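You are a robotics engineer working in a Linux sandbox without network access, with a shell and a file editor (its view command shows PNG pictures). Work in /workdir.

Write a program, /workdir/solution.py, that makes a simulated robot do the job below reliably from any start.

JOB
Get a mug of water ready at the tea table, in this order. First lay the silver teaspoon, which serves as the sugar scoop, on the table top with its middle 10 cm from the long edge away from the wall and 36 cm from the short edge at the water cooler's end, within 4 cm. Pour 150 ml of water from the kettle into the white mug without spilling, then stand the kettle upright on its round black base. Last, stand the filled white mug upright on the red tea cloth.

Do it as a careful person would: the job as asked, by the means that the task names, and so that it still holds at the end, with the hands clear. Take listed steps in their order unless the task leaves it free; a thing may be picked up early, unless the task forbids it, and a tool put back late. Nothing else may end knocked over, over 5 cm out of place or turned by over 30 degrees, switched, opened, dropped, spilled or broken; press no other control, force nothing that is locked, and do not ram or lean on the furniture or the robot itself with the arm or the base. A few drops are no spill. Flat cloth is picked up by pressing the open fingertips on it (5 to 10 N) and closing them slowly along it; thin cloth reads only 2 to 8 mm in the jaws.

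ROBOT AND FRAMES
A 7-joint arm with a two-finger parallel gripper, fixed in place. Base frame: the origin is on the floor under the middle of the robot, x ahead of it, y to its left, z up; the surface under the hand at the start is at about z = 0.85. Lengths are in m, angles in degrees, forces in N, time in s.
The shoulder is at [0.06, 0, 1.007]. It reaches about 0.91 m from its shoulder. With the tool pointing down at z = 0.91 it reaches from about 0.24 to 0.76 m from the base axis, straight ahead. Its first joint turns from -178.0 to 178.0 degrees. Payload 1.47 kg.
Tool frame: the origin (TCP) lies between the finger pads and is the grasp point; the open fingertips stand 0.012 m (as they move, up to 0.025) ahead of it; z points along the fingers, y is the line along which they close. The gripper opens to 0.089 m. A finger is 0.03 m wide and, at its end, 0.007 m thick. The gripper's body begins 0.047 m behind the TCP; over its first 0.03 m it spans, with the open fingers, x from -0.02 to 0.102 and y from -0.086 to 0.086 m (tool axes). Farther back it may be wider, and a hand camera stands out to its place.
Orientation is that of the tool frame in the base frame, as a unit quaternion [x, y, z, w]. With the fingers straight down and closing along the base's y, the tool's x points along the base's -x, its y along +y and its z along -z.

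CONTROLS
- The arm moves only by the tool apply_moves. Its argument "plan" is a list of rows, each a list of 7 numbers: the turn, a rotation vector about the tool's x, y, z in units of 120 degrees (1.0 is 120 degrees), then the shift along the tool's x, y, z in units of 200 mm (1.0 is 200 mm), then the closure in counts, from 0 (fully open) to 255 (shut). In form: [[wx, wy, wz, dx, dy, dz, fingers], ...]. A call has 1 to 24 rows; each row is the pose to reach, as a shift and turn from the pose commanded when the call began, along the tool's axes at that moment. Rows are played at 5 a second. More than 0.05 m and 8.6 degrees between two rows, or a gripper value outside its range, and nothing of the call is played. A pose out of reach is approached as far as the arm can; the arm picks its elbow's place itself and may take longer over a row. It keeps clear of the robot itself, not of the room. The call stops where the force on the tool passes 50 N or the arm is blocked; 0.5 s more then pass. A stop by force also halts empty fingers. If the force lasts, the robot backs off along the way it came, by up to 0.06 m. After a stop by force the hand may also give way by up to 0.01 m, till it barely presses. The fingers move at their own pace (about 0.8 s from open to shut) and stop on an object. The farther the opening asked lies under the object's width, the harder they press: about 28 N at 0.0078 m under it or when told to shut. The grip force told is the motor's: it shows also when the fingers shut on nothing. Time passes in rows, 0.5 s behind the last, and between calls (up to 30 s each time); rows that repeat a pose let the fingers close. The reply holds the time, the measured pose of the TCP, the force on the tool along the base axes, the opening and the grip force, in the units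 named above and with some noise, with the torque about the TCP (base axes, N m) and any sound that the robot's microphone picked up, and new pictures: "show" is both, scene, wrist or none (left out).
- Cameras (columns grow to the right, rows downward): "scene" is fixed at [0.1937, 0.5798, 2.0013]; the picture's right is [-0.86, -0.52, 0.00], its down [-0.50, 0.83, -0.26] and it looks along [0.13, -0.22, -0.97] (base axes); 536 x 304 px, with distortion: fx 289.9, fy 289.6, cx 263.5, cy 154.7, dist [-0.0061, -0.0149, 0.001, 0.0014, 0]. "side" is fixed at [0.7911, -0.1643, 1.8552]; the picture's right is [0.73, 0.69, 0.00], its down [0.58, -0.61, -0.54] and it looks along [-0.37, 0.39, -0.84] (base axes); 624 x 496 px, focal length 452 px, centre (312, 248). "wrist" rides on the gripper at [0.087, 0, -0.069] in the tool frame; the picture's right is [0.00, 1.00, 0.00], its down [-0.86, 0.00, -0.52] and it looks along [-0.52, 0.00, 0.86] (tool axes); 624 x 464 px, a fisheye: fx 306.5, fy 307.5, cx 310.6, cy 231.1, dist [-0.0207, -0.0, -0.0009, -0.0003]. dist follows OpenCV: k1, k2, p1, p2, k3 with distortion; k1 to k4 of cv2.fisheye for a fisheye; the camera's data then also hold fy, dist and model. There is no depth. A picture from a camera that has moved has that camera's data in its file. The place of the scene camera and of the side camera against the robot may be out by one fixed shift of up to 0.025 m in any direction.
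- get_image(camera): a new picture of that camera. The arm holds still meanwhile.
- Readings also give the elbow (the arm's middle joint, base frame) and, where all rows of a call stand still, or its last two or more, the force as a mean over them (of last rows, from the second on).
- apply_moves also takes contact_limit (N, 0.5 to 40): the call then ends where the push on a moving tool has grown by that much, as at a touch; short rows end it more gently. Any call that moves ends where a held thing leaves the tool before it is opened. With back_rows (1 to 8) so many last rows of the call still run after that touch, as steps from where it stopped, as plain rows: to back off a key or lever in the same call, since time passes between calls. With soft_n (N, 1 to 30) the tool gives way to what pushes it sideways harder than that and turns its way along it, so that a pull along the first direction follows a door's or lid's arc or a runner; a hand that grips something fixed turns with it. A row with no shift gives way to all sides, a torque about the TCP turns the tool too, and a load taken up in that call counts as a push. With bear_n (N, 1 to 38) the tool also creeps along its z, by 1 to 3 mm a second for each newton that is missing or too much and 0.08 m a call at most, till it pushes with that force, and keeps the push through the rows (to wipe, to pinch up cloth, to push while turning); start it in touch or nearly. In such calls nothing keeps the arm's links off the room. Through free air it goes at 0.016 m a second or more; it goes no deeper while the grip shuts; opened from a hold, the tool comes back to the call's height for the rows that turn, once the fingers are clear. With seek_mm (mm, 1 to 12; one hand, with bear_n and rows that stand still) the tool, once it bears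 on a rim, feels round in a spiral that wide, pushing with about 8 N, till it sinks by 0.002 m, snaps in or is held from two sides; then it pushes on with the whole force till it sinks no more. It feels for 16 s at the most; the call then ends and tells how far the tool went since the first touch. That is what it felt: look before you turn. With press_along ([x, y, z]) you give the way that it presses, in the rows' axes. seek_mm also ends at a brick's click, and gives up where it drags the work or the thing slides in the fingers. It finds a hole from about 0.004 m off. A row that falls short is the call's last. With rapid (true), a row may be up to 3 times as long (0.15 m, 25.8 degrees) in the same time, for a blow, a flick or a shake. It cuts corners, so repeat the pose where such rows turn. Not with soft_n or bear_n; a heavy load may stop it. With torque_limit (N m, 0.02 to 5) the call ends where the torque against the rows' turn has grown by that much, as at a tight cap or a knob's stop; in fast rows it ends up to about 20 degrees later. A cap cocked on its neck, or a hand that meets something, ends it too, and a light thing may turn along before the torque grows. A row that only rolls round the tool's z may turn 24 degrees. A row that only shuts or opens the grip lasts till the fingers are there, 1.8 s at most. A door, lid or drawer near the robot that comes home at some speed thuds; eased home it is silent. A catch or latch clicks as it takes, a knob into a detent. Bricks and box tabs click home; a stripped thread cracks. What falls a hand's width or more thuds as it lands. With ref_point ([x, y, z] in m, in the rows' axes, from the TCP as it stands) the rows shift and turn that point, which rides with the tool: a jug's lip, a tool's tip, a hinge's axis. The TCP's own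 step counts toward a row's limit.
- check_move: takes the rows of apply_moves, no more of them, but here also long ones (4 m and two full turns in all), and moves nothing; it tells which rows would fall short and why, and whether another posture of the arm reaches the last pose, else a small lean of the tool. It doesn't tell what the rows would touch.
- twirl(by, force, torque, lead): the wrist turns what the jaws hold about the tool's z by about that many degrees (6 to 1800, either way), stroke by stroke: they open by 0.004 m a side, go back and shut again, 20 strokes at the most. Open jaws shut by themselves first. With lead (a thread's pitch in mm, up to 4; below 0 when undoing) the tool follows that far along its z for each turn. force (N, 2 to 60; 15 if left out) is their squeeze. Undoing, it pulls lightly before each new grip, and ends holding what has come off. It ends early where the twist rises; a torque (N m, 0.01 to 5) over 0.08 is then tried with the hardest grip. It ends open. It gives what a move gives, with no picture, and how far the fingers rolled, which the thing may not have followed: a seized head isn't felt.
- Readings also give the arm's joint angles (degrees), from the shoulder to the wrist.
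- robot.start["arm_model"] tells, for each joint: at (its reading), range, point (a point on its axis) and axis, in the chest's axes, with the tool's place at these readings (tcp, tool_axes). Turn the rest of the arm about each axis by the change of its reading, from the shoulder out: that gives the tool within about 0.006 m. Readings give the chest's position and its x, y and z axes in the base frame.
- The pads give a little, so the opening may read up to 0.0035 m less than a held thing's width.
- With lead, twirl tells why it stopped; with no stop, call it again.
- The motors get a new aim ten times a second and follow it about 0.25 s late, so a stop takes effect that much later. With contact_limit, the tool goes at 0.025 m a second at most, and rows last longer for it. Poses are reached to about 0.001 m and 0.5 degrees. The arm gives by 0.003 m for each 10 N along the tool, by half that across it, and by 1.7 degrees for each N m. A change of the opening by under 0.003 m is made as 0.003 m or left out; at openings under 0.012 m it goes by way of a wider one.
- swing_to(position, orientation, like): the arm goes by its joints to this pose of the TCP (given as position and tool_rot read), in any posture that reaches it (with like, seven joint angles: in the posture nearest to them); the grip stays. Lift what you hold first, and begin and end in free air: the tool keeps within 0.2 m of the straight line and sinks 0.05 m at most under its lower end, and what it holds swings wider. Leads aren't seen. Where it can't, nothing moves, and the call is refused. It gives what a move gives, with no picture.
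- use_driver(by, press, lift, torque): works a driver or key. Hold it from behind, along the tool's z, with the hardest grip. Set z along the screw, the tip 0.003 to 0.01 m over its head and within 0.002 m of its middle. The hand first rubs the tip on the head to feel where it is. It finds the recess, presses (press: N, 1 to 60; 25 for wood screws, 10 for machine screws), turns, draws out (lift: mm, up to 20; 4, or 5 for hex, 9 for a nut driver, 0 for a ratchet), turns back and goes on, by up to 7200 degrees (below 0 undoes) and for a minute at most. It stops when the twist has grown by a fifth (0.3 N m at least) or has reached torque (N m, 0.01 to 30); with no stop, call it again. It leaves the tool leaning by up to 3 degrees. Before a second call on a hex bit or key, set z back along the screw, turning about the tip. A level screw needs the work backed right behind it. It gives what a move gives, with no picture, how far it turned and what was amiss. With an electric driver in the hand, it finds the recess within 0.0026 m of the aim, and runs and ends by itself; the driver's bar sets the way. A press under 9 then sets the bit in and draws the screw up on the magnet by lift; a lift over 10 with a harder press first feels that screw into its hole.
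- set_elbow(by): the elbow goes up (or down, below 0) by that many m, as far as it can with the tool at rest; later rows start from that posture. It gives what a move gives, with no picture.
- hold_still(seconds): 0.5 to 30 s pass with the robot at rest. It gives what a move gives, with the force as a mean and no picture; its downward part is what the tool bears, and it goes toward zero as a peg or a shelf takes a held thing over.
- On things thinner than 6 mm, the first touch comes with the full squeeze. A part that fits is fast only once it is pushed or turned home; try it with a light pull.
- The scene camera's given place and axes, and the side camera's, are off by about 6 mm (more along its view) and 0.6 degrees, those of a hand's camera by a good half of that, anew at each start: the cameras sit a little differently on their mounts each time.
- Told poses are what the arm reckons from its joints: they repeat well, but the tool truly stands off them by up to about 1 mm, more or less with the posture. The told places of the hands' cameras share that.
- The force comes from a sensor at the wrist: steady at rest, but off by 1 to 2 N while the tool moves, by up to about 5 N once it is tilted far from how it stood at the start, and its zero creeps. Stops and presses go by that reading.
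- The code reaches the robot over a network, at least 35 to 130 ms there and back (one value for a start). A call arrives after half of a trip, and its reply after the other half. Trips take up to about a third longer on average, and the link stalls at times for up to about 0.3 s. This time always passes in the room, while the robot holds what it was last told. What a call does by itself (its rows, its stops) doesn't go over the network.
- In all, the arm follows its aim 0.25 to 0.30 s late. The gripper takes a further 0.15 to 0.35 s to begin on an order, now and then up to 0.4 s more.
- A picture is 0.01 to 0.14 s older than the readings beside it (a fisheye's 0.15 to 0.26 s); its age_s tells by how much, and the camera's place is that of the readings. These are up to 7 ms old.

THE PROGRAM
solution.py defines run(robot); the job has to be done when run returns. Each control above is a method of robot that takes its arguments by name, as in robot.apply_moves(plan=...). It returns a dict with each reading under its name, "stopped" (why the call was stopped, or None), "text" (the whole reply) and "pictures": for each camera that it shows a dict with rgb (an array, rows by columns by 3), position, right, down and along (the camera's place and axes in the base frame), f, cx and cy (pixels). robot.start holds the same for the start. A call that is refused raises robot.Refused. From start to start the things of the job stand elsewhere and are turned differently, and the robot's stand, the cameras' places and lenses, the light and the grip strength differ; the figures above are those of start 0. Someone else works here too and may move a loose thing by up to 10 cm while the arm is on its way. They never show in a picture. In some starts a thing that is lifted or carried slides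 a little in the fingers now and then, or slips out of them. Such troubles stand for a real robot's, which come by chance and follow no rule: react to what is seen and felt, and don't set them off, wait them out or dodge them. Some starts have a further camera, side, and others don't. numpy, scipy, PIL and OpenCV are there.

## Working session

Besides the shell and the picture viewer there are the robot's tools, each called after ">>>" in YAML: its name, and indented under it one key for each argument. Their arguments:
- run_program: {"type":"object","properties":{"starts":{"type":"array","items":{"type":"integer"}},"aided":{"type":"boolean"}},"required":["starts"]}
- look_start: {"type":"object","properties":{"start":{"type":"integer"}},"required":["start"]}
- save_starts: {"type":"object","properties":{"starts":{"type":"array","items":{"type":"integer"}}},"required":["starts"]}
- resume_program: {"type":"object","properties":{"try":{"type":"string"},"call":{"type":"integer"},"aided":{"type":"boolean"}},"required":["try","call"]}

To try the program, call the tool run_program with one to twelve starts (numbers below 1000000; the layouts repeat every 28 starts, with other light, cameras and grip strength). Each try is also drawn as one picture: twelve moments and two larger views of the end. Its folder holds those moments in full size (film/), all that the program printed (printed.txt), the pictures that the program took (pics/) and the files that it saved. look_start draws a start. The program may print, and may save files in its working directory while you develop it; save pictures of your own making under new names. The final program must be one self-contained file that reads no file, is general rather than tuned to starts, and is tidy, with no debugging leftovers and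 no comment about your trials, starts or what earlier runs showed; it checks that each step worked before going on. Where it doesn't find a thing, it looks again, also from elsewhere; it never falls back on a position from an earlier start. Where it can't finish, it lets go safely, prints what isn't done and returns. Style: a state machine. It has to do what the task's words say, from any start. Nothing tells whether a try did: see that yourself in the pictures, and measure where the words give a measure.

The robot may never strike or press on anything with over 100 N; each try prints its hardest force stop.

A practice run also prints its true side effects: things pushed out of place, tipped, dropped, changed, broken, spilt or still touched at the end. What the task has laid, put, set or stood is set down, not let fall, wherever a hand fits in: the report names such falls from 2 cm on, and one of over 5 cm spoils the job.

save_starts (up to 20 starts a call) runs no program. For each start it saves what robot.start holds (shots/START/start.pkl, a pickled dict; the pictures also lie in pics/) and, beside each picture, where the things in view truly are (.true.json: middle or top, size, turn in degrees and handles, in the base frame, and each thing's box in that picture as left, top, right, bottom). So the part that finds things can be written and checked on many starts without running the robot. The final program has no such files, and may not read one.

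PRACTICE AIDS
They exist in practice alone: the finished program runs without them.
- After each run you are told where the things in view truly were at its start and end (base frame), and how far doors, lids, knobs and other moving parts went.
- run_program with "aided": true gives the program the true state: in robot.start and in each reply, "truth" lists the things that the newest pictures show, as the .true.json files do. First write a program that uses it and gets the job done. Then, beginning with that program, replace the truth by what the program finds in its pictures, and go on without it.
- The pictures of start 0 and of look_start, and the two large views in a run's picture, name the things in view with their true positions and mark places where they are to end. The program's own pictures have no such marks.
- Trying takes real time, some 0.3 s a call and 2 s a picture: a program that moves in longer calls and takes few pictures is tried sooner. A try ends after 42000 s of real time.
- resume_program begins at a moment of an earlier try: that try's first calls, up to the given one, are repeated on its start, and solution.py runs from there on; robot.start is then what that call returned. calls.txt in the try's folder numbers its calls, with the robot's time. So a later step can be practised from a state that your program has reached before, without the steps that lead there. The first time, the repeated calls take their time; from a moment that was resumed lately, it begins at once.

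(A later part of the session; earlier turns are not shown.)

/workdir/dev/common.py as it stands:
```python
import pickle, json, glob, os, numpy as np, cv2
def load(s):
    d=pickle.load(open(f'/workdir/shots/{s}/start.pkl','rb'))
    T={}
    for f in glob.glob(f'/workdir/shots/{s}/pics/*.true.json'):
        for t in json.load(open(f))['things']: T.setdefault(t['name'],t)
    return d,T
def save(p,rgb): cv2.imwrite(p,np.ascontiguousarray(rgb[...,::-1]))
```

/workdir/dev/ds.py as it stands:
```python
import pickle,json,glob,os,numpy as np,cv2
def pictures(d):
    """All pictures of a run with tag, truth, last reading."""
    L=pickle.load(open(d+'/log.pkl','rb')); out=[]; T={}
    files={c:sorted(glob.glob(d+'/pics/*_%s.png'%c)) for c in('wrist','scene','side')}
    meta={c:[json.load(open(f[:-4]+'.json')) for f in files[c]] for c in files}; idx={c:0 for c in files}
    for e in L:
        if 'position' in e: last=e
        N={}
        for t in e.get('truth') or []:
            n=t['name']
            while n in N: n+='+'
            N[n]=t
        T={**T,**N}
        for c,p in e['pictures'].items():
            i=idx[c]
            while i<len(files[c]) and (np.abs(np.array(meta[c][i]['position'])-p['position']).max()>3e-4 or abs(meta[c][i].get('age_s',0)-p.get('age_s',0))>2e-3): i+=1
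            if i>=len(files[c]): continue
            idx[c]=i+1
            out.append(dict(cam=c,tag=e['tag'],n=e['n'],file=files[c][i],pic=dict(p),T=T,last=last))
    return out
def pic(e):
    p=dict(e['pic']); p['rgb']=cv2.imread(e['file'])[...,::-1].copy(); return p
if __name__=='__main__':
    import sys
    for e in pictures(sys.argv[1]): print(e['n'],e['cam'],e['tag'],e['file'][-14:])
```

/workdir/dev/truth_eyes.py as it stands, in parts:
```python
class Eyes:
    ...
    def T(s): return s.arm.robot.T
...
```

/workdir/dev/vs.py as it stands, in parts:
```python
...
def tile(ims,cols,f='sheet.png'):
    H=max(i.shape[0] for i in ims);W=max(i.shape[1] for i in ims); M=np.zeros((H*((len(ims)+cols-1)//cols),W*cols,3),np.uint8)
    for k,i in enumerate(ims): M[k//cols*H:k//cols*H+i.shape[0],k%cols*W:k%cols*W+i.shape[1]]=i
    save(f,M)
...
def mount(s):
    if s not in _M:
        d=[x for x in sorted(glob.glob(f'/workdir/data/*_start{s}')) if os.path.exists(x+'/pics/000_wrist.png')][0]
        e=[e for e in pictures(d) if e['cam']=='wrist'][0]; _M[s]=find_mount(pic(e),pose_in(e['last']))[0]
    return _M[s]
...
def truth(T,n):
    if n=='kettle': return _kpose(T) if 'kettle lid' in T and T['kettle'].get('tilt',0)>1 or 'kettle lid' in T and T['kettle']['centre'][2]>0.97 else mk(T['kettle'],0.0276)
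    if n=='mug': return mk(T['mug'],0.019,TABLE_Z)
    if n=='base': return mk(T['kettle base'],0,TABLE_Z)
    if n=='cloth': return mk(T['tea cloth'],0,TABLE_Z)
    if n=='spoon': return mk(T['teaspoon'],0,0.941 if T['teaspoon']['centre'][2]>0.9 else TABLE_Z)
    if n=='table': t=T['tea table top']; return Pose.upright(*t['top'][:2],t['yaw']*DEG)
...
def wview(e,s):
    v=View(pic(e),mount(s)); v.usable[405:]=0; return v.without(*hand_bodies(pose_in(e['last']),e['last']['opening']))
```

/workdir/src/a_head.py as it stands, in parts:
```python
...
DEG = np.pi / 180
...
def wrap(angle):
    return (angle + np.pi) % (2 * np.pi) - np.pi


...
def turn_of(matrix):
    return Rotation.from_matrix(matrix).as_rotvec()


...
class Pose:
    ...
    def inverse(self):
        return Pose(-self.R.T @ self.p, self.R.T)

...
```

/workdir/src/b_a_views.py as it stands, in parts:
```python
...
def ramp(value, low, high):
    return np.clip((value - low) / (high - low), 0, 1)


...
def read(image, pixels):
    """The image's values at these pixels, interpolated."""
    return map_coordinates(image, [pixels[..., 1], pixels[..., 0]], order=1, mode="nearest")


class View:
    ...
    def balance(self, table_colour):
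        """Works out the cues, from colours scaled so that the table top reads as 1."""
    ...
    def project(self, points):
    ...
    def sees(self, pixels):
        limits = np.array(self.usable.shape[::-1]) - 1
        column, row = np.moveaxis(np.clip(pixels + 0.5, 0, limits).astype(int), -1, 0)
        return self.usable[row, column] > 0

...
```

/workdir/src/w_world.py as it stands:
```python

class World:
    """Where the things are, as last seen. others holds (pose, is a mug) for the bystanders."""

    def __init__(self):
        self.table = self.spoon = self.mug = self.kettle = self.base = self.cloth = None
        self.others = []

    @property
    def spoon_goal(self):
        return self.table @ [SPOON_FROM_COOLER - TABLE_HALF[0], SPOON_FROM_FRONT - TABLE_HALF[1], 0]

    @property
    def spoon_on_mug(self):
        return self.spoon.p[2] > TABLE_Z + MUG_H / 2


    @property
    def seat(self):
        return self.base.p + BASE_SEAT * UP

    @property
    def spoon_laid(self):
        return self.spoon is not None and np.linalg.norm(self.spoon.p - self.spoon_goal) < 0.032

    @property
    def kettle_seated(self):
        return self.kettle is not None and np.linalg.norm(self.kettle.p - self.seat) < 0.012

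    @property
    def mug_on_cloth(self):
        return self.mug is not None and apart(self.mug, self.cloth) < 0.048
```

```bash
cd /workdir; cat runs/011_start0/printed.txt | head -50; cat runs/010_start0/printed.txt | head -60; cat data/013_start74/printed.txt; python3 - <<'E'
import pickle
L=pickle.load(open('/workdir/data/013_start74/log.pkl','rb'))
for e in L[76:86]:
    m=[t for t in e.get('truth') or [] if t['name']=='mug']
    print(e['n'],e['call'],e['tag'],e.get('time'),e.get('position'),e.get('stopped'),e['kw'],m and m[0]['centre'])
L=pickle.load(open('/workdir/runs/011_start0/log.pkl','rb'))
for e in L[::-1]:
    if e.get('truth'):
        for t in e['truth']: print(t)
        break
E
```

```text
>> survey call 0 t 0.0
>> take_spoon call 8 t 12.2
>> lay_spoon call 16 t 28.4
>> survey call 22 t 43.5
>> take_kettle call 30 t 54.8
   in hand [-1.  1. -0.] [ 1.6 -1.5 -2.1]
>> pour call 42 t 80.8
kettle weight 12.549999999999999
   in hand [-0.  0.  0.] [ 3.7 -2.9 -4.6]
   in hand [-1. -0.  2.] [ 3.8  0.3 -4.8]
   in hand [-1.  0.  0.] [ 3.8  0.1 -4.8]
t 102.7 tilt 73.8 poured 18.3 flow 9.7
t 104.6 tilt 74.8 poured -3.1 flow -11.3
t 106.5 tilt 75.8 poured 12.2 flow 8.0
t 108.3 tilt 76.8 poured 11.2 flow -0.6
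t 110.2 tilt 77.8 poured 33.6 flow 11.8
t 112.1 tilt 78.8 poured 29.6 flow -2.1
t 114.0 tilt 79.8 poured 61.2 flow 16.6
t 115.9 tilt 80.8 poured 87.7 flow 13.9
t 118.5 tilt 81.8 poured 122.3 flow 13.3
t 120.4 tilt 81.8 poured 135.6 flow 7.0
t 122.3 tilt 81.9 poured 141.7 flow 3.2
t 124.2 tilt 82.2 poured 148.8 flow 3.8
poured 142.71151885830787
poured 138.63404689092775
poured 134.55657492354743
   in hand [-1. -0.  2.] [ 4.3 -0.3 -5.3]
>> seat_kettle call 82 t 139.0
   in hand [-1.  0.  2.] [ 4.3 -0.2 -5.2]
>> survey call 91 t 159.5
>> take_kettle call 99 t 171.9
   in hand [-1. -1. -0.] [ 0.2 -0.9  0. ]
>> pour call 112 t 197.2
kettle weight 11.23
   in hand [-0.  7.  7.] [ 5.7 -3.7  5. ]
   in hand [-1.  8.  7.] [ 6.8 -0.2  3.9]
   in hand [-1.  7.  7.] [7.2 0.2 4. ]
t 220.2 tilt 79.0 poured 0.0 flow 0.0
t 222.0 tilt 80.0 poured 2.0 flow 1.1
t 223.9 tilt 81.0 poured -11.2 flow -7.0
t 225.8 tilt 82.0 poured 10.2 flow 11.3
t 227.7 tilt 83.0 poured 1.0 flow -4.8
t 229.6 tilt 84.0 poured 24.5 flow 12.3
t 231.4 tilt 85.0 poured 53.0 flow 15.9
t 233.3 tilt 86.0 poured 67.3 flow 7.5
t 235.2 tilt 87.0 poured 71.4 flow 2.1
t 237.1 tilt 88.0 poured 100.9 flow 15.6
t 239.0 tilt 88.6 poured 104.0 flow 1.6
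t 240.8 tilt 89.6 poured 135.6 flow 17.6
t 242.8 tilt 89.6 poured 151.9 flow 8.2
>> survey call 0 t 0.0
>> take_spoon call 8 t 12.1
>> lay_spoon call 15 t 27.4
>> survey call 21 t 42.5
>> take_kettle call 29 t 53.7
   in hand [-0. -0.  1.] [ 1.9 -2.6 -2. ]
>> pour call 40 t 77.3
kettle weight 13.02
   in hand [-1.  3.  2.] [ 4.4 -5.4 -3.3]
   in hand [-1.  3.  2.] [ 5.1 -0.4 -3.4]
   in hand [-1.  3.  3.] [ 4.8  0.  -3. ]
t 99.8 tilt 72.0 poured -4.1 flow -1.9
t 101.6 tilt 73.0 poured 7.1 flow 6.2
t 103.5 tilt 74.0 poured -3.1 flow -5.4
t 105.5 tilt 75.0 poured -7.1 flow -2.0
t 107.4 tilt 76.0 poured 8.2 flow 8.0
t 109.2 tilt 77.0 poured 2.0 flow -3.4
t 111.1 tilt 78.0 poured 34.7 flow 17.2
t 113.1 tilt 79.0 poured 47.9 flow 6.6
t 115.0 tilt 80.0 poured 61.2 flow 7.0
t 116.9 tilt 81.0 poured 82.6 flow 11.3
t 118.7 tilt 82.0 poured 112.1 flow 16.4
t 120.6 tilt 82.1 poured 130.5 flow 9.7
t 122.6 tilt 82.1 poured 138.6 flow 4.1
t 124.5 tilt 82.4 poured 137.6 flow -0.5
t 126.4 tilt 83.2 poured 154.9 flow 9.1
poured 158.00203873598375
poured 153.92456676860343
poured 152.9051987767584
   in hand [-1.  3.  3.] [ 5.6 -0.  -3.8]
>> seat_kettle call 86 t 141.4
SEAT_KETTLE: there is no way to the base
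>> recover call 87 t 141.4
>> give_up call 87 t 141.4
Not done: the kettle is not on its base.
Not done: the mug is not on the tea cloth.
calls 87 sim 141.4 cpu 6
>> survey call 0 t 0.0
>> take_spoon call 8 t 13.5
>> lay_spoon call 17 t 38.7
>> survey call 27 t 75.6
>> take_kettle call 36 t 90.8
   in hand [-1. -0. -0.] [ 1.8 -0.6 -2.9]
>> dry pour 48 weight 13.49
   room 0.013 yaw -180 carry 0.04
   in hand [ 0. -2.  1.] [ 3.5 -1.3 -4.5]
   tilt bias -0.77
   in hand [ 0. -1.  0.] [ 3.6  0.1 -4.2]
   in hand [ 1. -1.  1.] [ 4.  -0.3 -4.5]
>> seat_kettle call 59 t 141.5
   in hand [-1.  0. -0.] [ 3.8 -1.4 -4.4]
>> survey call 68 t 162.9
>> take_mug call 77 t 177.6
   [moved] 82 take_mug mug [0.056 0.021 0.   ] yaw -135.0 -132.0 tilt 0 tcp dist 0.05
   [moved] 84 take_mug mug [-0.012  0.024  0.001] yaw -132.0 -136.0 tilt 1 tcp dist 0.05
TAKE_MUG: the mug is not in the fingers
>> recover call 84 t 193.2
>> survey call 86 t 198.1
>> take_mug call 93 t 206.2
mug weight 3.14
>> set_mug call 102 t 226.3
>> survey call 108 t 236.8
Done, with about 150 ml of water in the mug.
calls 115 sim 245.2 cpu 13 wall 1532
76 get_image survey:survey None None None {'camera': 'wrist'} [0.422, 0.124, 0.897]
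77 get_image survey:survey None None None {'camera': 'scene'} [0.422, 0.124, 0.897]
78 apply_moves take_mug 181.3 [0.4339, 0.1373, 1.0211] None {} [0.422, 0.124, 0.897]
79 set_elbow take_mug 182.2 [0.4339, 0.1371, 1.0212] None {'by': 0.2} [0.422, 0.124, 0.897]
80 get_image take_mug:close mug None None None {'camera': 'wrist'} [0.422, 0.124, 0.897]
81 apply_moves take_mug 183.5 [0.4339, 0.1371, 1.0211] None {} [0.422, 0.124, 0.897]
82 apply_moves take_mug 188.3 [0.4338, 0.1371, 0.9207] None {'contact_limit': 5} [0.478, 0.145, 0.897]
83 hold_still take_mug 190.4 [0.4339, 0.1373, 0.9211] None {'seconds': 1.5} [0.478, 0.145, 0.897]
84 apply_moves take_mug 193.2 [0.4341, 0.1372, 0.9216] None {} [0.466, 0.169, 0.898]
85 apply_moves recover 196.0 [0.4339, 0.1371, 0.9212] None {} [0.466, 0.168, 0.897]
{'name': 'teaspoon', 'centre': [0.339, 0.341, 0.857], 'size': [0.14, 0.029, 0.014], 'yaw': -136.0, 'tilt': 5, 'foot_top_z': [0.849, 0.865], 'handles': [[0.352, 0.354, 0.857]]}
{'name': 'tea table top', 'top': [0.498, 0.357, 0.85], 'size': [0.86, 0.39], 'yaw': -45.0}
{'name': 'kettle', 'centre': [0.277, 0.669, 0.964], 'size': [0.219, 0.156, 0.196], 'yaw': -107.0, 'tilt': 0, 'foot_top_z': [0.866, 1.062], 'handles': [[0.25, 0.579, 0.979]]}
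{'name': 'mug', 'centre': [0.632, 0.062, 0.898], 'size': [0.116, 0.078, 0.095], 'yaw': -135.0, 'tilt': 0, 'foot_top_z': [0.851, 0.946], 'handles': [[0.594, 0.024, 0.906]]}
{'name': 'kettle base', 'centre': [0.285, 0.696, 0.861], 'size': [0.179, 0.179, 0.023], 'yaw': -129.0, 'tilt': 0, 'foot_top_z': [0.85, 0.873]}
{'name': 'tea cloth', 'centre': [0.646, 0.078, 0.851], 'corners': [[0.656, -0.063, 0.851], [0.784, 0.064, 0.851], [0.63, 0.216, 0.851], [0.502, 0.089, 0.851]], 'top_z': 0.851, 'own_corners': [[0.502, 0.089, 0.851], [0.656, -0.063, 0.851], [0.784, 0.064, 0.851], [0.63, 0.216, 0.851]], 'lies_open': 1.0}
{'name': 'kettle lid', 'centre': [0.285, 0.696, 1.065], 'handles': [[0.289, 0.711, 1.088]], 'moves': 'turns', 'axis': [0.96, -0.28, 0.0], 'pivot': [0.268, 0.64, 1.065], 'now': -0.0, 'shut_open': [0.0, 82.0]}
```

```bash
cd /workdir; python3 - <<'E'
import pickle,glob,numpy as np
for d in sorted(glob.glob('data/013_*')):
    L=pickle.load(open(d+'/log.pkl','rb'))
    N=[e for e in L if e['tag']=='noise']
    if N:
        print(d)
        for e in N: print(e['n'],e['call'],e['time'],e['position'],e['contact_force'],e['moment'],e.get('mean force'))
        print(N[-1]['text']); print(N[-1].keys())
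        break
L=pickle.load(open('runs/011_start0/log.pkl','rb'))
for e in L[44:84]:
    if 'time' in e: print(e['n'],e['call'],e['time'],e['contact_force'],e['moment'],e.get('mean force'),e['opening'],round(e.get('wall',0)))
E
```

```text
data/013_start57
48 hold_still 94.2 [0.3231, 0.0548, 1.1179] [0.3, 0.1, -12.2] [-0.69, 1.14, -0.03] [0.33, 0.08, -12.16]
49 hold_still 95.4 [0.3231, 0.0548, 1.1179] [0.3, 0.0, -12.2] [-0.68, 1.14, -0.03] [0.32, 0.06, -12.2]
50 hold_still 96.5 [0.3231, 0.0548, 1.1179] [0.3, 0.0, -12.2] [-0.68, 1.14, -0.03] [0.3, 0.05, -12.19]
51 hold_still 97.6 [0.3231, 0.0548, 1.1179] [0.4, 0.1, -12.2] [-0.69, 1.14, -0.04] [0.3, 0.05, -12.2]
52 hold_still 98.7 [0.3231, 0.0548, 1.1179] [0.3, 0.1, -12.3] [-0.7, 1.13, -0.04] [0.29, 0.04, -12.21]
53 hold_still 99.8 [0.3231, 0.0548, 1.1179] [0.3, 0.1, -12.3] [-0.7, 1.14, -0.04] [0.29, 0.07, -12.24]
54 hold_still 100.9 [0.3231, 0.0548, 1.1179] [0.3, 0.0, -12.3] [-0.71, 1.13, -0.03] [0.31, 0.07, -12.25]
55 apply_moves 101.8 [0.3231, 0.0548, 1.1179] [0.4, 0.1, -12.3] [-0.71, 1.14, -0.04] [0.34, 0.1, -12.26]
56 hold_still 102.9 [0.3231, 0.0548, 1.1179] [0.4, 0.1, -12.3] [-0.7, 1.14, -0.03] [0.34, 0.1, -12.27]
57 apply_moves 104.6 [0.3226, 0.0549, 1.1194] [0.2, 0.0, -12.3] [-0.7, 1.13, -0.02] None
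58 hold_still 105.7 [0.3226, 0.0549, 1.1194] [0.3, 0.0, -12.4] [-0.71, 1.13, -0.02] [0.26, -0.02, -12.39]
59 apply_moves 106.7 [0.3229, 0.0545, 1.1173] [0.4, 0.0, -12.5] [-0.72, 1.12, -0.03] None
60 hold_still 107.8 [0.3229, 0.0545, 1.1174] [0.4, -0.1, -12.4] [-0.72, 1.13, -0.03] [0.36, -0.09, -12.42]
61 apply_moves 108.7 [0.3229, 0.0545, 1.1184] [0.3, 0.0, -12.4] [-0.71, 1.12, -0.02] None
62 hold_still 109.8 [0.3228, 0.0545, 1.1184] [0.4, 0.0, -12.4] [-0.72, 1.13, -0.03] [0.4, -0.01, -12.46]
63 apply_moves 110.7 [0.3223, 0.0549, 1.1172] [0.4, -0.1, -12.1] [-0.66, 1.1, 0.0] None
64 hold_still 111.8 [0.3223, 0.0545, 1.1167] [0.4, 0.0, -12.3] [-0.71, 1.14, -0.03] [0.4, -0.03, -12.32]
65 apply_moves 112.7 [0.3223, 0.0545, 1.1167] [0.3, 0.0, -12.3] [-0.71, 1.14, -0.02] [0.41, -0.01, -12.32]
66 hold_still 114.8 [0.3223, 0.0545, 1.1167] [0.5, -0.1, -12.3] [-0.7, 1.15, -0.04] [0.41, -0.01, -12.31]
67 apply_moves 115.7 [0.3226, 0.0544, 1.119] [0.2, 0.0, -12.3] [-0.71, 1.12, 0.0] None
68 hold_still 117.8 [0.3226, 0.0544, 1.119] [0.3, -0.1, -12.4] [-0.71, 1.12, -0.01] [0.24, -0.06, -12.33]
69 apply_moves 118.7 [0.3228, 0.0543, 1.1168] [0.4, 0.0, -12.3] [-0.71, 1.12, -0.03] None
70 hold_still 120.8 [0.3228, 0.0544, 1.1168] [0.4, 0.0, -12.3] [-0.7, 1.13, -0.04] [0.44, 0.06, -12.3]
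71 apply_moves 121.7 [0.3229, 0.0544, 1.1191] [0.3, 0.0, -12.4] [-0.73, 1.11, -0.02] None
72 hold_still 123.8 [0.3228, 0.0544, 1.119] [0.3, 0.0, -12.4] [-0.72, 1.11, -0.02] [0.29, -0.03, -12.41]Traceback (most recent call last):
  File "<stdin>", line 8, in <module>
KeyError: 'text'
```

View /workdir/runs/011_start0/film.png

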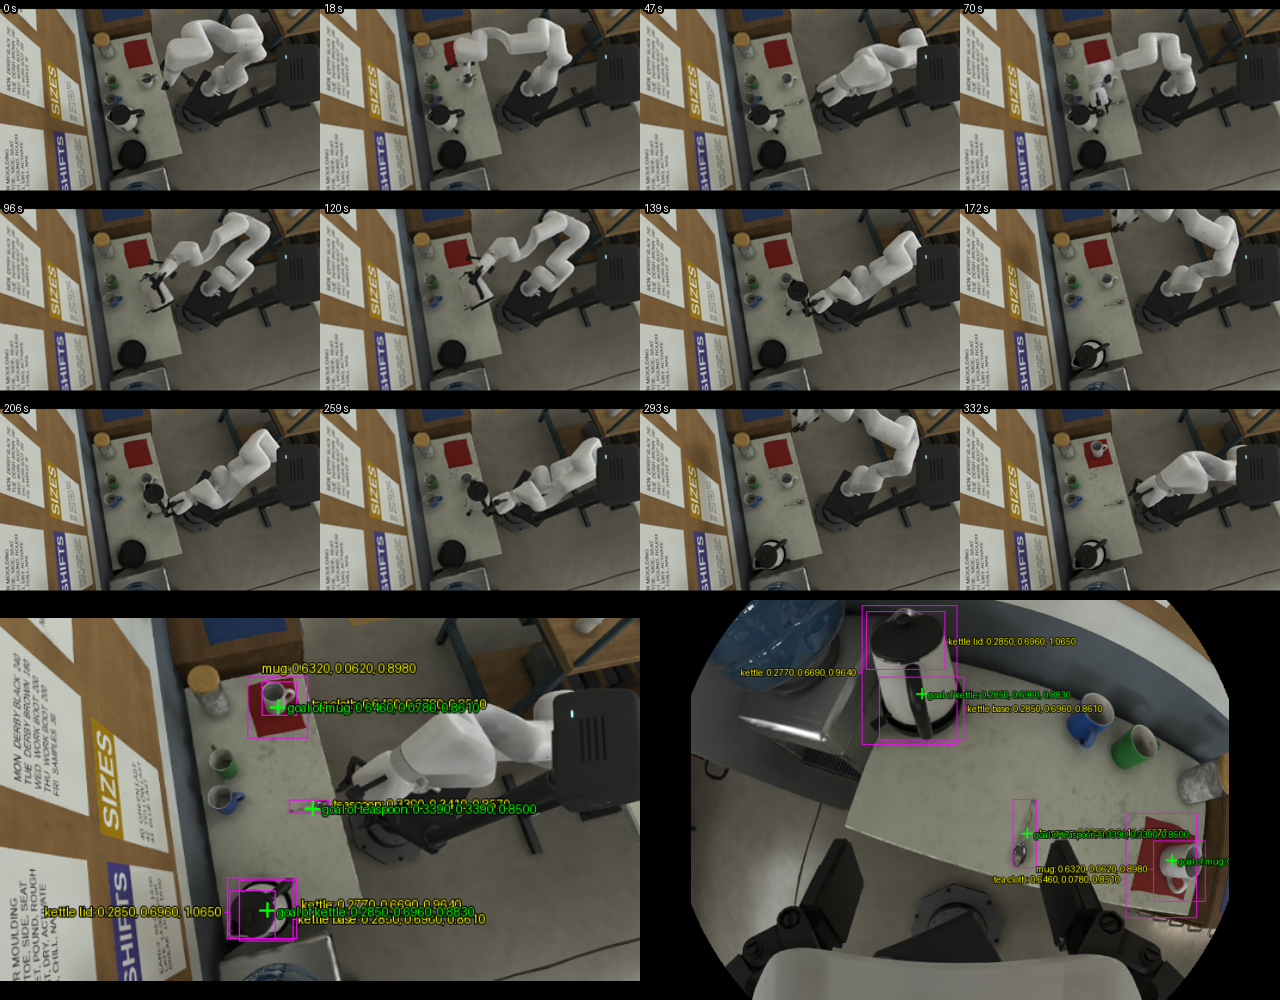

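```bash
cd /workdir; ls runs runs/012_start0; cat runs/012_start0/printed.txt | head -50; python3 - <<'E'
import pickle,glob,numpy as np
for d in sorted(glob.glob('data/013_*')):
    L=pickle.load(open(d+'/log.pkl','rb'))
    N=[e for e in L if e['tag']=='noise' and e['call']=='hold_still']
    if N:
        print(d); print(' '.join('%.2f'%-e['mean force'][2] for e in N));print(' '.join('%.2f'%np.hypot(*e['moment'][:2]) for e in N))
for r in ('010','011'):
  L=pickle.load(open('runs/%s_start0/log.pkl'%r,'rb'))
  for e in L[42:84]:
    if 'time' in e and e['tag']=='pour': print(e['n'],e['call'],e['time'],e['contact_force'],e['moment'],e.get('mean force'),e['opening'],round(e.get('wall',0)))
E
```

```text
runs:
003_start0
004_start0
005_start0
006_start0
007_start1
007_start2
008_start13
009_start0
010_start0
011_start0
012_start0
013_start57
013_start58
013_start63
013_start65
013_start66
013_start68
013_start69
013_start71
013_start72
013_start74
013_start76
013_start82
014_start57
014_start58
014_start63
014_start65
014_start66
014_start68
014_start71
014_start72
014_start74
014_start76
015_start76
016_start76

runs/012_start0:
calls.txt
film
film.png
printed.txt
solution.py
data/013_start57
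12.16 12.20 12.19 12.20 12.21 12.24 12.25 12.27 12.39 12.42 12.46 12.32 12.31 12.33 12.30 12.41
1.33 1.33 1.33 1.33 1.33 1.34 1.33 1.34 1.33 1.34 1.34 1.34 1.35 1.33 1.33 1.32
data/013_start65
12.86 12.86 12.88 12.88 12.90 12.90 12.93 12.93 12.99 12.89 12.69 12.48 12.49 12.83 12.62 12.89
1.32 1.31 1.31 1.32 1.30 1.30 1.30 1.31 1.32 1.31 1.32 1.33 1.33 1.32 1.32 1.30
data/013_start66
13.27 13.28 13.28 13.25 13.26 13.27 13.27 13.03 13.34 13.33 13.36 13.31 13.30 13.25 13.17 13.32
1.24 1.25 1.24 1.23 1.24 1.24 1.24 1.23 1.24 1.23 1.23 1.24 1.24 1.22 1.24 1.24
data/013_start68
12.37 12.34 12.40 12.41 12.37 12.42 12.39 12.00 12.06 12.05 12.31 12.06 12.04 12.17 12.06 12.37
1.07 1.10 1.06 1.07 1.07 1.04 1.08 1.13 1.11 1.06 1.09 1.08 1.06 1.08 1.08 1.08
42 apply_moves 86.5 [-0.2, -0.3, -12.3] [-0.94, 0.86, -0.04] None 0.026 0
45 apply_moves 90.7 [0.2, 0.3, -12.4] [-0.37, 0.28, 0.03] None 0.0228 0
47 apply_moves 93.8 [0.3, 0.3, -12.0] [0.2, -0.27, 0.04] None 0.0228 0
49 apply_moves 95.1 [0.2, 0.1, -12.4] [0.22, -0.35, 0.01] None 0.0228 0
50 hold_still 97.7 [0.2, 0.0, -12.3] [0.21, -0.36, 0.0] [0.24, 0.03, -12.32] 0.0228 0
51 apply_moves 98.7 [0.2, 0.0, -12.2] [0.23, -0.36, 0.01] None 0.0228 0
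52 hold_still 99.8 [0.4, 0.2, -12.4] [0.25, -0.35, 0.02] [0.36, 0.14, -12.36] 0.0228 0
53 apply_moves 100.6 [0.5, 0.0, -12.2] [0.26, -0.41, 0.01] None 0.0228 0
54 hold_still 101.6 [0.4, 0.0, -12.2] [0.25, -0.4, 0.01] [0.37, 0.07, -12.25] 0.0228 0
55 apply_moves 102.4 [0.6, 0.2, -12.4] [0.29, -0.41, 0.02] None 0.0228 0
56 hold_still 103.5 [0.5, 0.0, -12.5] [0.28, -0.38, 0.02] [0.52, -0.08, -12.35] 0.0228 0
57 apply_moves 104.4 [0.3, -0.3, -12.5] [0.23, -0.37, 0.0] None 0.0228 0
58 hold_still 105.5 [0.1, 0.2, -12.4] [0.3, -0.41, 0.02] [0.23, 0.15, -12.39] 0.0228 0
59 apply_moves 106.3 [0.5, 0.3, -12.2] [0.33, -0.46, 0.03] None 0.0228 0
60 hold_still 107.4 [0.3, 0.1, -12.2] [0.31, -0.46, 0.01] [0.34, -0.02, -12.24] 0.0228 0
61 apply_moves 108.2 [0.3, 0.1, -12.3] [0.32, -0.45, 0.01] None 0.0228 0
62 hold_still 109.2 [0.3, 0.0, -12.3] [0.31, -0.44, 0.01] [0.3, 0.06, -12.3] 0.0228 0
63 apply_moves 110.1 [0.2, 0.1, -12.0] [0.33, -0.49, 0.0] None 0.0228 0
64 hold_still 111.1 [0.2, 0.0, -11.9] [0.33, -0.49, 0.01] [0.28, 0.11, -11.98] 0.0228 0
65 apply_moves 111.9 [0.3, 0.1, -12.0] [0.33, -0.5, 0.03] None 0.0228 0
66 hold_still 113.1 [0.4, 0.2, -11.8] [0.35, -0.5, 0.03] [0.3, 0.19, -11.85] 0.0228 0
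67 apply_moves 113.9 [0.4, 0.0, -11.8] [0.36, -0.5, 0.01] None 0.0228 0
68 hold_still 115.0 [0.2, -0.1, -11.7] [0.35, -0.49, 0.0] [0.18, -0.01, -11.72] 0.0228 0
69 apply_moves 115.8 [0.2, 0.0, -11.6] [0.38, -0.5, -0.01] None 0.0228 0
70 hold_still 116.9 [0.2, 0.0, -11.6] [0.38, -0.48, 0.0] [0.24, -0.07, -11.51] 0.0228 0
71 apply_moves 117.7 [0.3, 0.1, -11.6] [0.4, -0.49, 0.02] None 0.0228 0
72 hold_still 118.7 [0.2, 0.2, -11.2] [0.39, -0.51, 0.02] [0.2, 0.13, -11.22] 0.0228 0
73 apply_moves 119.5 [0.2, 0.2, -11.0] [0.38, -0.52, 0.04] None 0.0228 0
74 hold_still 120.6 [0.3, 0.2, -11.0] [0.38, -0.51, 0.04] [0.2, 0.19, -11.04] 0.0228 0
75 apply_moves 121.4 [0.3, 0.2, -10.9] [0.38, -0.51, 0.03] None 0.0228 0
76 hold_still 122.6 [0.2, 0.3, -10.9] [0.38, -0.51, 0.04] [0.21, 0.23, -10.96] 0.0228 0
77 apply_moves 123.4 [0.3, 0.1, -11.1] [0.39, -0.5, 0.02] None 0.0228 0
78 hold_still 124.5 [0.4, 0.1, -10.9] [0.38, -0.51, 0.02] [0.32, 0.1, -10.97] 0.0228 0
79 apply_moves 125.3 [0.2, 0.2, -10.8] [0.39, -0.53, 0.04] None 0.0228 0
80 hold_still 126.4 [0.2, 0.2, -10.7] [0.39, -0.52, 0.03] [0.2, 0.13, -10.8] 0.0228 0
81 apply_moves 128.2 [-0.1, 0.0, -10.3] [0.22, -0.35, -0.04] None 0.0228 0
82 hold_still 130.8 [0.2, 0.0, -10.8] [0.21, -0.32, 0.01] [0.23, 0.05, -10.77] 0.0228 0
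83 hold_still 133.3 [0.2, -0.1, -10.8] [0.21, -0.33, -0.01] [0.21, 0.02, -10.81] 0.0228 0
43 apply_moves 85.4 [0.0, 0.2, -12.3] [-0.22, 1.32, 0.03] None 0.024 0
44 apply_moves 88.8 [-0.2, 0.7, -11.7] [0.54, 1.2, -0.03] None 0.0244 0
47 apply_moves 93.1 [0.2, 0.0, -12.3] [0.16, 0.4, 0.01] None 0.0228 0
49 apply_moves 96.2 [0.2, 0.3, -12.5] [-0.25, -0.33, 0.0] None 0.0228 0
51 apply_moves 98.3 [0.1, 0.2, -12.3] [-0.27, -0.34, 0.0] None 0.0228 0
52 hold_still 100.8 [0.2, 0.2, -12.3] [-0.26, -0.34, 0.02] [0.2, 0.19, -12.4] 0.0228 0
53 apply_moves 101.6 [0.3, 0.2, -12.4] [-0.28, -0.34, 0.05] None 0.0228 0
54 hold_still 102.7 [0.3, 0.3, -12.2] [-0.3, -0.36, 0.03] [0.42, 0.24, -12.22] 0.0228 0
55 apply_moves 103.5 [-0.1, -0.2, -12.6] [-0.29, -0.35, 0.0] None 0.0228 0
56 hold_still 104.6 [0.1, 0.3, -12.4] [-0.27, -0.36, 0.0] [0.12, 0.17, -12.43] 0.0228 0
57 apply_moves 105.4 [0.6, 0.6, -12.5] [-0.27, -0.42, 0.03] None 0.0228 0
58 hold_still 106.5 [0.2, 0.3, -12.3] [-0.3, -0.39, 0.01] [0.25, 0.29, -12.28] 0.0228 0
59 apply_moves 107.3 [0.3, 0.1, -12.3] [-0.31, -0.43, 0.01] None 0.0228 0
60 hold_still 108.3 [0.2, 0.3, -12.3] [-0.31, -0.42, 0.01] [0.17, 0.13, -12.29] 0.0228 0
61 apply_moves 109.1 [0.4, 0.1, -12.2] [-0.34, -0.44, 0.03] None 0.0228 0
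62 hold_still 110.2 [0.3, 0.2, -12.0] [-0.34, -0.42, 0.04] [0.26, 0.23, -12.07] 0.0228 0
63 apply_moves 111.0 [0.0, 0.3, -12.5] [-0.28, -0.44, 0.0] None 0.0228 0
64 hold_still 112.1 [0.1, 0.2, -12.1] [-0.3, -0.45, 0.0] [0.13, 0.11, -12.11] 0.0228 0
65 apply_moves 112.9 [0.3, 0.0, -11.8] [-0.36, -0.46, 0.01] None 0.0228 0
66 hold_still 114.0 [0.2, 0.0, -11.7] [-0.35, -0.45, 0.02] [0.19, 0.09, -11.8] 0.0228 0
67 apply_moves 114.8 [0.0, 0.4, -11.7] [-0.34, -0.48, -0.01] None 0.0228 0
68 hold_still 115.9 [0.1, 0.2, -11.4] [-0.38, -0.46, 0.01] [0.12, 0.22, -11.54] 0.0228 0
69 apply_moves 117.5 [-0.1, 0.1, -11.3] [-0.36, -0.47, 0.0] None 0.0228 0
70 hold_still 118.5 [0.1, 0.2, -11.2] [-0.35, -0.48, 0.01] [0.06, 0.17, -11.2] 0.0228 0
71 apply_moves 119.3 [0.1, 0.1, -10.9] [-0.38, -0.48, 0.01] None 0.0228 0
72 hold_still 120.4 [0.1, 0.3, -11.1] [-0.34, -0.48, 0.01] [0.08, 0.2, -11.07] 0.0228 0
73 apply_moves 121.2 [0.2, 0.3, -11.1] [-0.34, -0.48, 0.01] None 0.0228 0
74 hold_still 122.3 [0.1, 0.3, -10.9] [-0.35, -0.48, 0.01] [0.1, 0.24, -11.01] 0.0228 0
75 apply_moves 123.1 [0.1, 0.1, -11.0] [-0.36, -0.48, 0.01] None 0.0228 0
76 hold_still 124.2 [0.3, 0.2, -10.9] [-0.36, -0.48, 0.03] [0.23, 0.14, -10.94] 0.0228 0
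77 apply_moves 125.8 [0.1, 0.0, -11.3] [-0.19, -0.32, 0.01] None 0.0228 0
78 hold_still 128.3 [0.3, 0.1, -11.1] [-0.21, -0.31, 0.03] [0.31, 0.05, -11.0] 0.0228 0
79 hold_still 130.9 [0.2, 0.1, -11.0] [-0.23, -0.3, 0.02] [0.3, 0.06, -11.04] 0.0228 0
80 hold_still 133.5 [0.2, 0.0, -11.0] [-0.22, -0.31, 0.02] [0.28, 0.02, -11.08] 0.0228 0
81 apply_moves 139.0 [0.4, -0.1, -10.8] [0.51, 1.02, 0.04] None 0.0228 0
```

```bash
cd /workdir/dev; cat > s3.py <<'E'
from vs import *
# free fits of the mug relative to truth; cue pictures
for d in sorted(glob.glob('../data/013_start*')):
    s=int(d.split('start')[1]); P=[e for e in pictures(d) if e['cam']=='wrist']
    S=[e for e in P if 'survey' in e['tag']]
    out=[]
    for grp in [S[:3],S[3:6]]+[[e] for e in P if 'close mug' in e['tag'] or 'close spoon' in e['tag']]:
        if not grp: continue
        t=truth(grp[-1]['T'],'mug'); p,q=fit([wview(e,s) for e in grp],mug_outline,t,[.01,.01,.0003,1e-4,1e-4,1e-4],(10,5,3,2))
        out.append('%s %s %.2f'%(grp[0]['tag'][-5:],np.round((t.inverse()@p).p[:2]*1000,1),q))
    print(s,*out,sep=' | ')
ims=[]
for s in (57,69,72):
    d='../data/013_start%d'%s; e=[e for e in pictures(d) if e['cam']=='wrist' and 'survey' in e['tag']][1]; v=wview(e,s)
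    t=truth(e['T'],'table'); g=t@np.array([(x,y,0) for x in np.linspace(-.44,.44,30) for y in np.linspace(-.2,.2,15)]); px=v.project(g); px=px[v.sees(px)]
    c=np.median([read(v.rgb[...,i],px) for i in range(3)],1); print(c); v.balance(c); C=v.cues
    tone=v.rgb/c
    ims+=[(np.clip(tone*170,0,255)).astype(np.uint8),(255*np.dstack([C['red'],C['vivid'],C['dark']])).astype(np.uint8),(255*np.dstack([C['tan'],C['busy'],ramp((tone[...,2]-tone[...,1])/(tone.max(2)+.1),0.01,0.06)])).astype(np.uint8)]
tile(ims,3)
E
python3 s3.py
```

```text
57 | urvey [ 0.7 -3.7] 0.84 | urvey [ 1.  -3.6] 0.94 | spoon [ 1.4 -1.5] 0.70 | e mug [ 1.6 -1.4] 0.89
58 | urvey [1.5 1.7] 0.80 | urvey [2.1 1.5] 0.90 | spoon [1.4 0.8] 0.78
63 | urvey [ 3.5 -1.2] 0.88 | urvey [ 3.7 -0.9] 0.94 | spoon [4.8 0.4] 0.62
65 | urvey [ 3.9 -1.6] 0.74 | urvey [ 3.2 -0.9] 0.83 | spoon [ 1.5 -0.9] 0.75 | e mug [ 3.9 -1. ] 0.78
66 | urvey [-0.8  1.6] 0.76 | urvey [-0.5  1.6] 0.87 | spoon [ 1.2 -0.2] 0.86
68 | urvey [1.5 1.5] 0.80 | urvey [1.5 1.3] 0.90 | spoon [1.9 0. ] 0.72
69 | urvey [-1.  -1.4] 0.85 | urvey [-1.  -1.5] 0.96 | spoon [-0.1 -1. ] 0.73 | e mug [-0.5 -1. ] 0.78
71 | urvey [ 0.4 -1.5] 0.75 | urvey [ 0.8 -1.6] 0.84 | spoon [ 0.2 -0.6] 0.66
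72 | urvey [4.2 2.7] 0.77 | urvey [4.4 2.1] 0.88 | spoon [4.9 1.3] 0.77
74 | urvey [ 2.  -1.3] 0.88 | urvey [ 2.  -1.1] 0.96 | spoon [-1.3  1.1] 0.70 | e mug [ 2.3 -1.5] 0.73 | e mug [ 3.1 -2. ] 0.69
76 | urvey [ 3.9 -1.4] 0.87 | urvey [ 4.  -1.7] 0.94 | spoon [ 0.7 -0.7] 0.72
82 | urvey [-0.1 -1.1] 0.84
[118.082855 120.152084 111.05333 ]
[115.38982 114.86002  98.49556]
[108.45225 110.10892  98.12543]
```

View /workdir/dev/sheet.png

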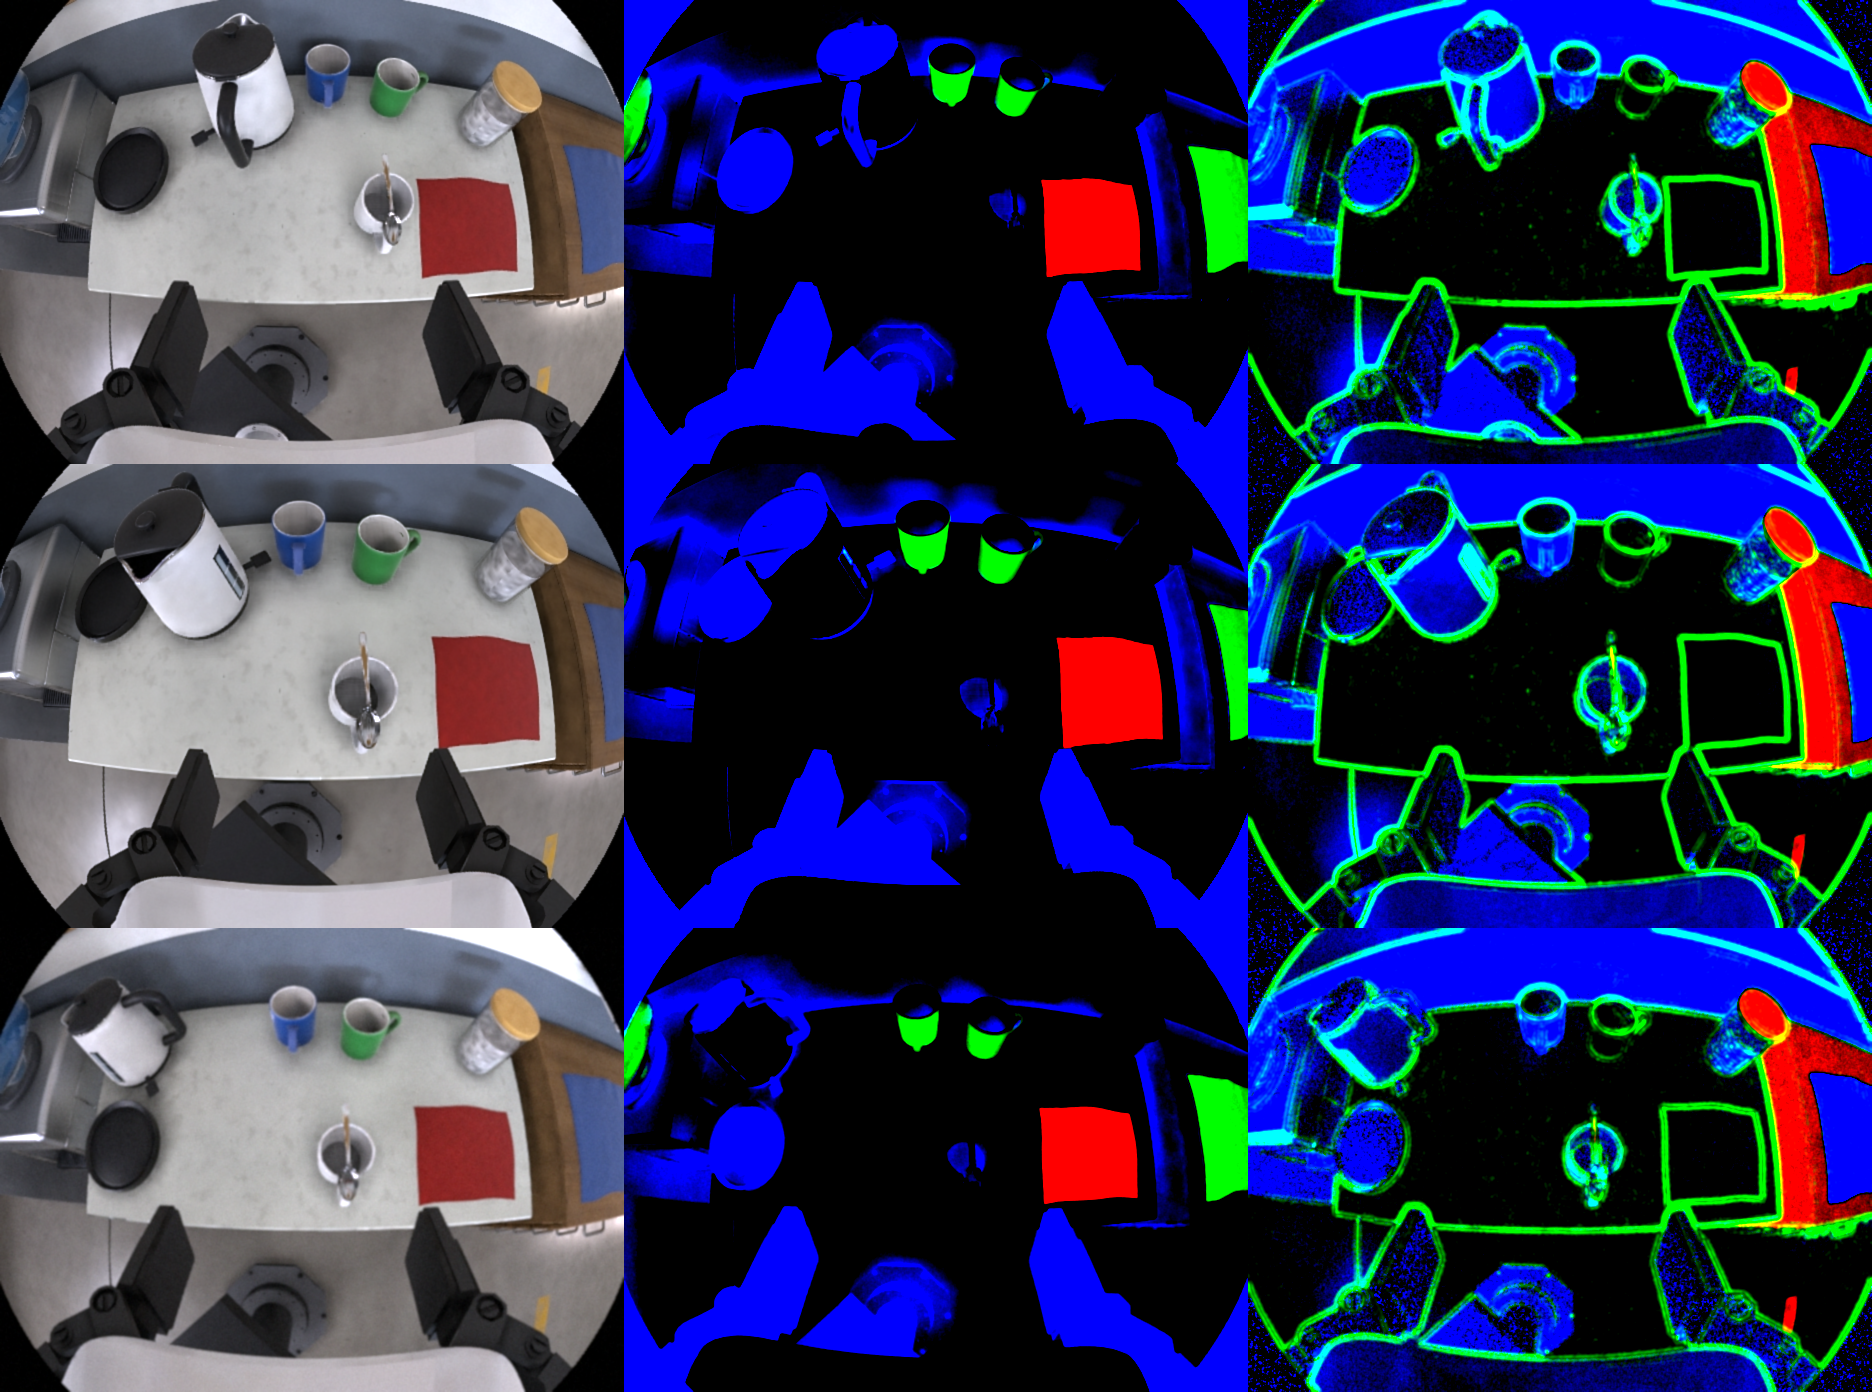

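```bash
cd /workdir/dev; cat > s4.py <<'E'
from vs import *
for d in sorted(glob.glob('../data/013_start*')):
    s=int(d.split('start')[1]); P=[e for e in pictures(d) if e['cam']=='wrist']
    S=[e for e in P if 'survey' in e['tag']][:3]; T=S[-1]['T']; V=[wview(e,s) for e in S]
    tab=truth(T,'table'); out=[]
    for n,o,sp in (('mug',mug_outline,[.01,.01,.01,1e-4,1e-4,1e-4]),('base',base_outline,[.01,.01,.0001,1e-4,1e-4,1e-4]),('kettle',kettle_outline,[.01,.01,.0001,1e-4,1e-4,.1]),('table',table_outline,[.01,.01,.0001,1e-4,1e-4,.1])):
        t=truth(T,n); p,q=fit(V,o,t,sp,(10,5,3,2)); out.append('%s %s %.1f %.2f'%(n,np.round(tab.R.T@(p.p-t.p)*1000,1),wrap(p.yaw-t.yaw)/DEG,q))
    print(s,T['mug']['size'],T['kettle']['size'],T['teaspoon']['size'],np.round(mount(s).p*1000,1),np.round(turn_of(mount(s).R)/DEG,2)); print('    ',*out,sep=' | ')
E
python3 s4.py
```

```text
57 [0.116, 0.078, 0.095] [0.219, 0.156, 0.196] [0.14, 0.029, 0.014] [-2.4  2.5  3.3] [-0.01  0.04  0.1 ]
     | mug [-3.8 -0.7  0.5] 0.0 0.85 | base [-5.2  2.5  0. ] 0.0 0.94 | kettle [-3.4  2.2  0. ] -0.1 0.81 | table [-4.9  1.  -0. ] 0.2 0.80
58 [0.116, 0.078, 0.095] [0.219, 0.156, 0.196] [0.14, 0.029, 0.014] [2.2 0.4 0.1] [-0.    0.07  0.01]
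     | mug [ 1.5 -1.7  1.2] 0.0 0.80 | base [3.  2.2 0. ] 0.0 0.96 | kettle [ 3.6  1.4 -0. ] -0.8 0.81 | table [ 2.8 -0.9 -0. ] -0.2 0.85
63 [0.116, 0.078, 0.095] [0.219, 0.156, 0.196] [0.14, 0.029, 0.014] [2.5 3.6 2.1] [-0.1   0.21  0.35]
     | mug [-1.2 -3.6  0.4] -0.0 0.88 | base [-0.3 -3.8  0. ] 0.0 0.92 | kettle [-0.3 -0.6 -0. ] -0.3 0.80 | table [-2.5 -2.3 -0. ] 0.2 0.76
65 [0.116, 0.078, 0.095] [0.219, 0.156, 0.196] [0.14, 0.029, 0.014] [ 1.3 -0.7  1.9] [ 0.01 -0.    0.04]
     | mug [-1.5 -3.9  0.3] -0.0 0.75 | base [ 1.6  0.  -0. ] 0.0 0.90 | kettle [ 0.9 -0.6 -0. ] -0.9 0.74 | table [-0.4 -2.1 -0. ] -0.1 0.84
66 [0.116, 0.078, 0.095] [0.219, 0.156, 0.196] [0.14, 0.029, 0.014] [-1.  -1.  -1.7] [-0.08  0.04  0.26]
     | mug [1.5 0.6 0.8] -0.0 0.80 | base [ 0.9  1.4 -0. ] -0.0 0.60 | kettle [ 0.8  2.3 -0. ] -0.3 0.68 | table [3.9 1.5 0. ] 0.1 0.81
68 [0.116, 0.078, 0.095] [0.219, 0.156, 0.196] [0.14, 0.029, 0.014] [ 1.2 -3.1  3.9] [ 0.06 -0.14 -0.2 ]
     | mug [ 1.4 -1.7  1.7] -0.0 0.79 | base [ 2.1 -1.2 -0. ] 0.0 0.67 | kettle [ 2.1  1.2 -0. ] -0.5 0.73 | table [ 2.9  0.2 -0. ] -0.1 0.83
69 [0.116, 0.078, 0.095] [0.219, 0.156, 0.196] [0.14, 0.029, 0.014] [-3.8 -2.  -9.3] [-0.14 -0.07 -0.01]
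     | mug [-1.5  0.8  0.8] -0.0 0.84 | base [-1.2  2.8  0. ] 0.0 0.75 | kettle [-1.1  0.1  0. ] -1.1 0.75 | table [-1.1  2.6 -0. ] 0.0 0.83
71 [0.116, 0.078, 0.095] [0.219, 0.156, 0.196] [0.14, 0.029, 0.014] [ 1.3 -2.3  4.7] [0.08 0.19 0.14]
     | mug [-1.7 -0.7  1.3] -0.0 0.77 | base [-0.8  3.4  0. ] 0.0 0.64 | kettle [-1.4  1.   0. ] -1.1 0.65 | table [-1.2  0.2 -0. ] -0.4 0.74
72 [0.116, 0.078, 0.095] [0.219, 0.156, 0.196] [0.14, 0.029, 0.014] [6.  3.2 1.3] [-0.05  0.06 -0.13]
     | mug [ 2.1 -4.6  2.2] -0.0 0.75 | base [ 5.4 -0.6 -0. ] 0.0 0.94 | kettle [ 4.5 -4.6 -0. ] 0.9 0.80 | table [ 3.5 -3.  -0. ] -0.2 0.74
74 [0.116, 0.078, 0.095] [0.219, 0.156, 0.196] [0.14, 0.029, 0.014] [-3.5 -0.5  2.8] [-0.02 -0.07  0.03]
     | mug [-1.5 -2.1  1.3] -0.0 0.86 | base [-0.4  0.6 -0. ] 0.0 0.95 | kettle [-1.3  1.2  0. ] -0.3 0.81 | table [-1.6 -0.9 -0. ] 0.0 0.85
76 [0.116, 0.078, 0.095] [0.219, 0.156, 0.196] [0.14, 0.029, 0.014] [-1.6 -0.2 -6.5] [-0.04  0.11  0.23]
     | mug [-1.7 -4.   1.3] 0.0 0.85 | base [-1.2 -2.1  0. ] 0.0 0.98 | kettle [-0.1 -1.3 -0. ] -0.3 0.83 | table [-4. -4. -0.] 0.0 0.79
82 [0.116, 0.078, 0.095] [0.219, 0.156, 0.196] [0.14, 0.029, 0.014] [ 3.1 -1.7 -1.2] [-0.06  0.09  0.03]
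     | mug [-1.2 -0.   0.6] -0.0 0.84 | base [-1.3  2.1  0. ] 0.0 0.71 | kettle [-2.6  2.   0. ] 0.3 0.73 | table [-1.1  0.8 -0. ] -0.0 0.85
```

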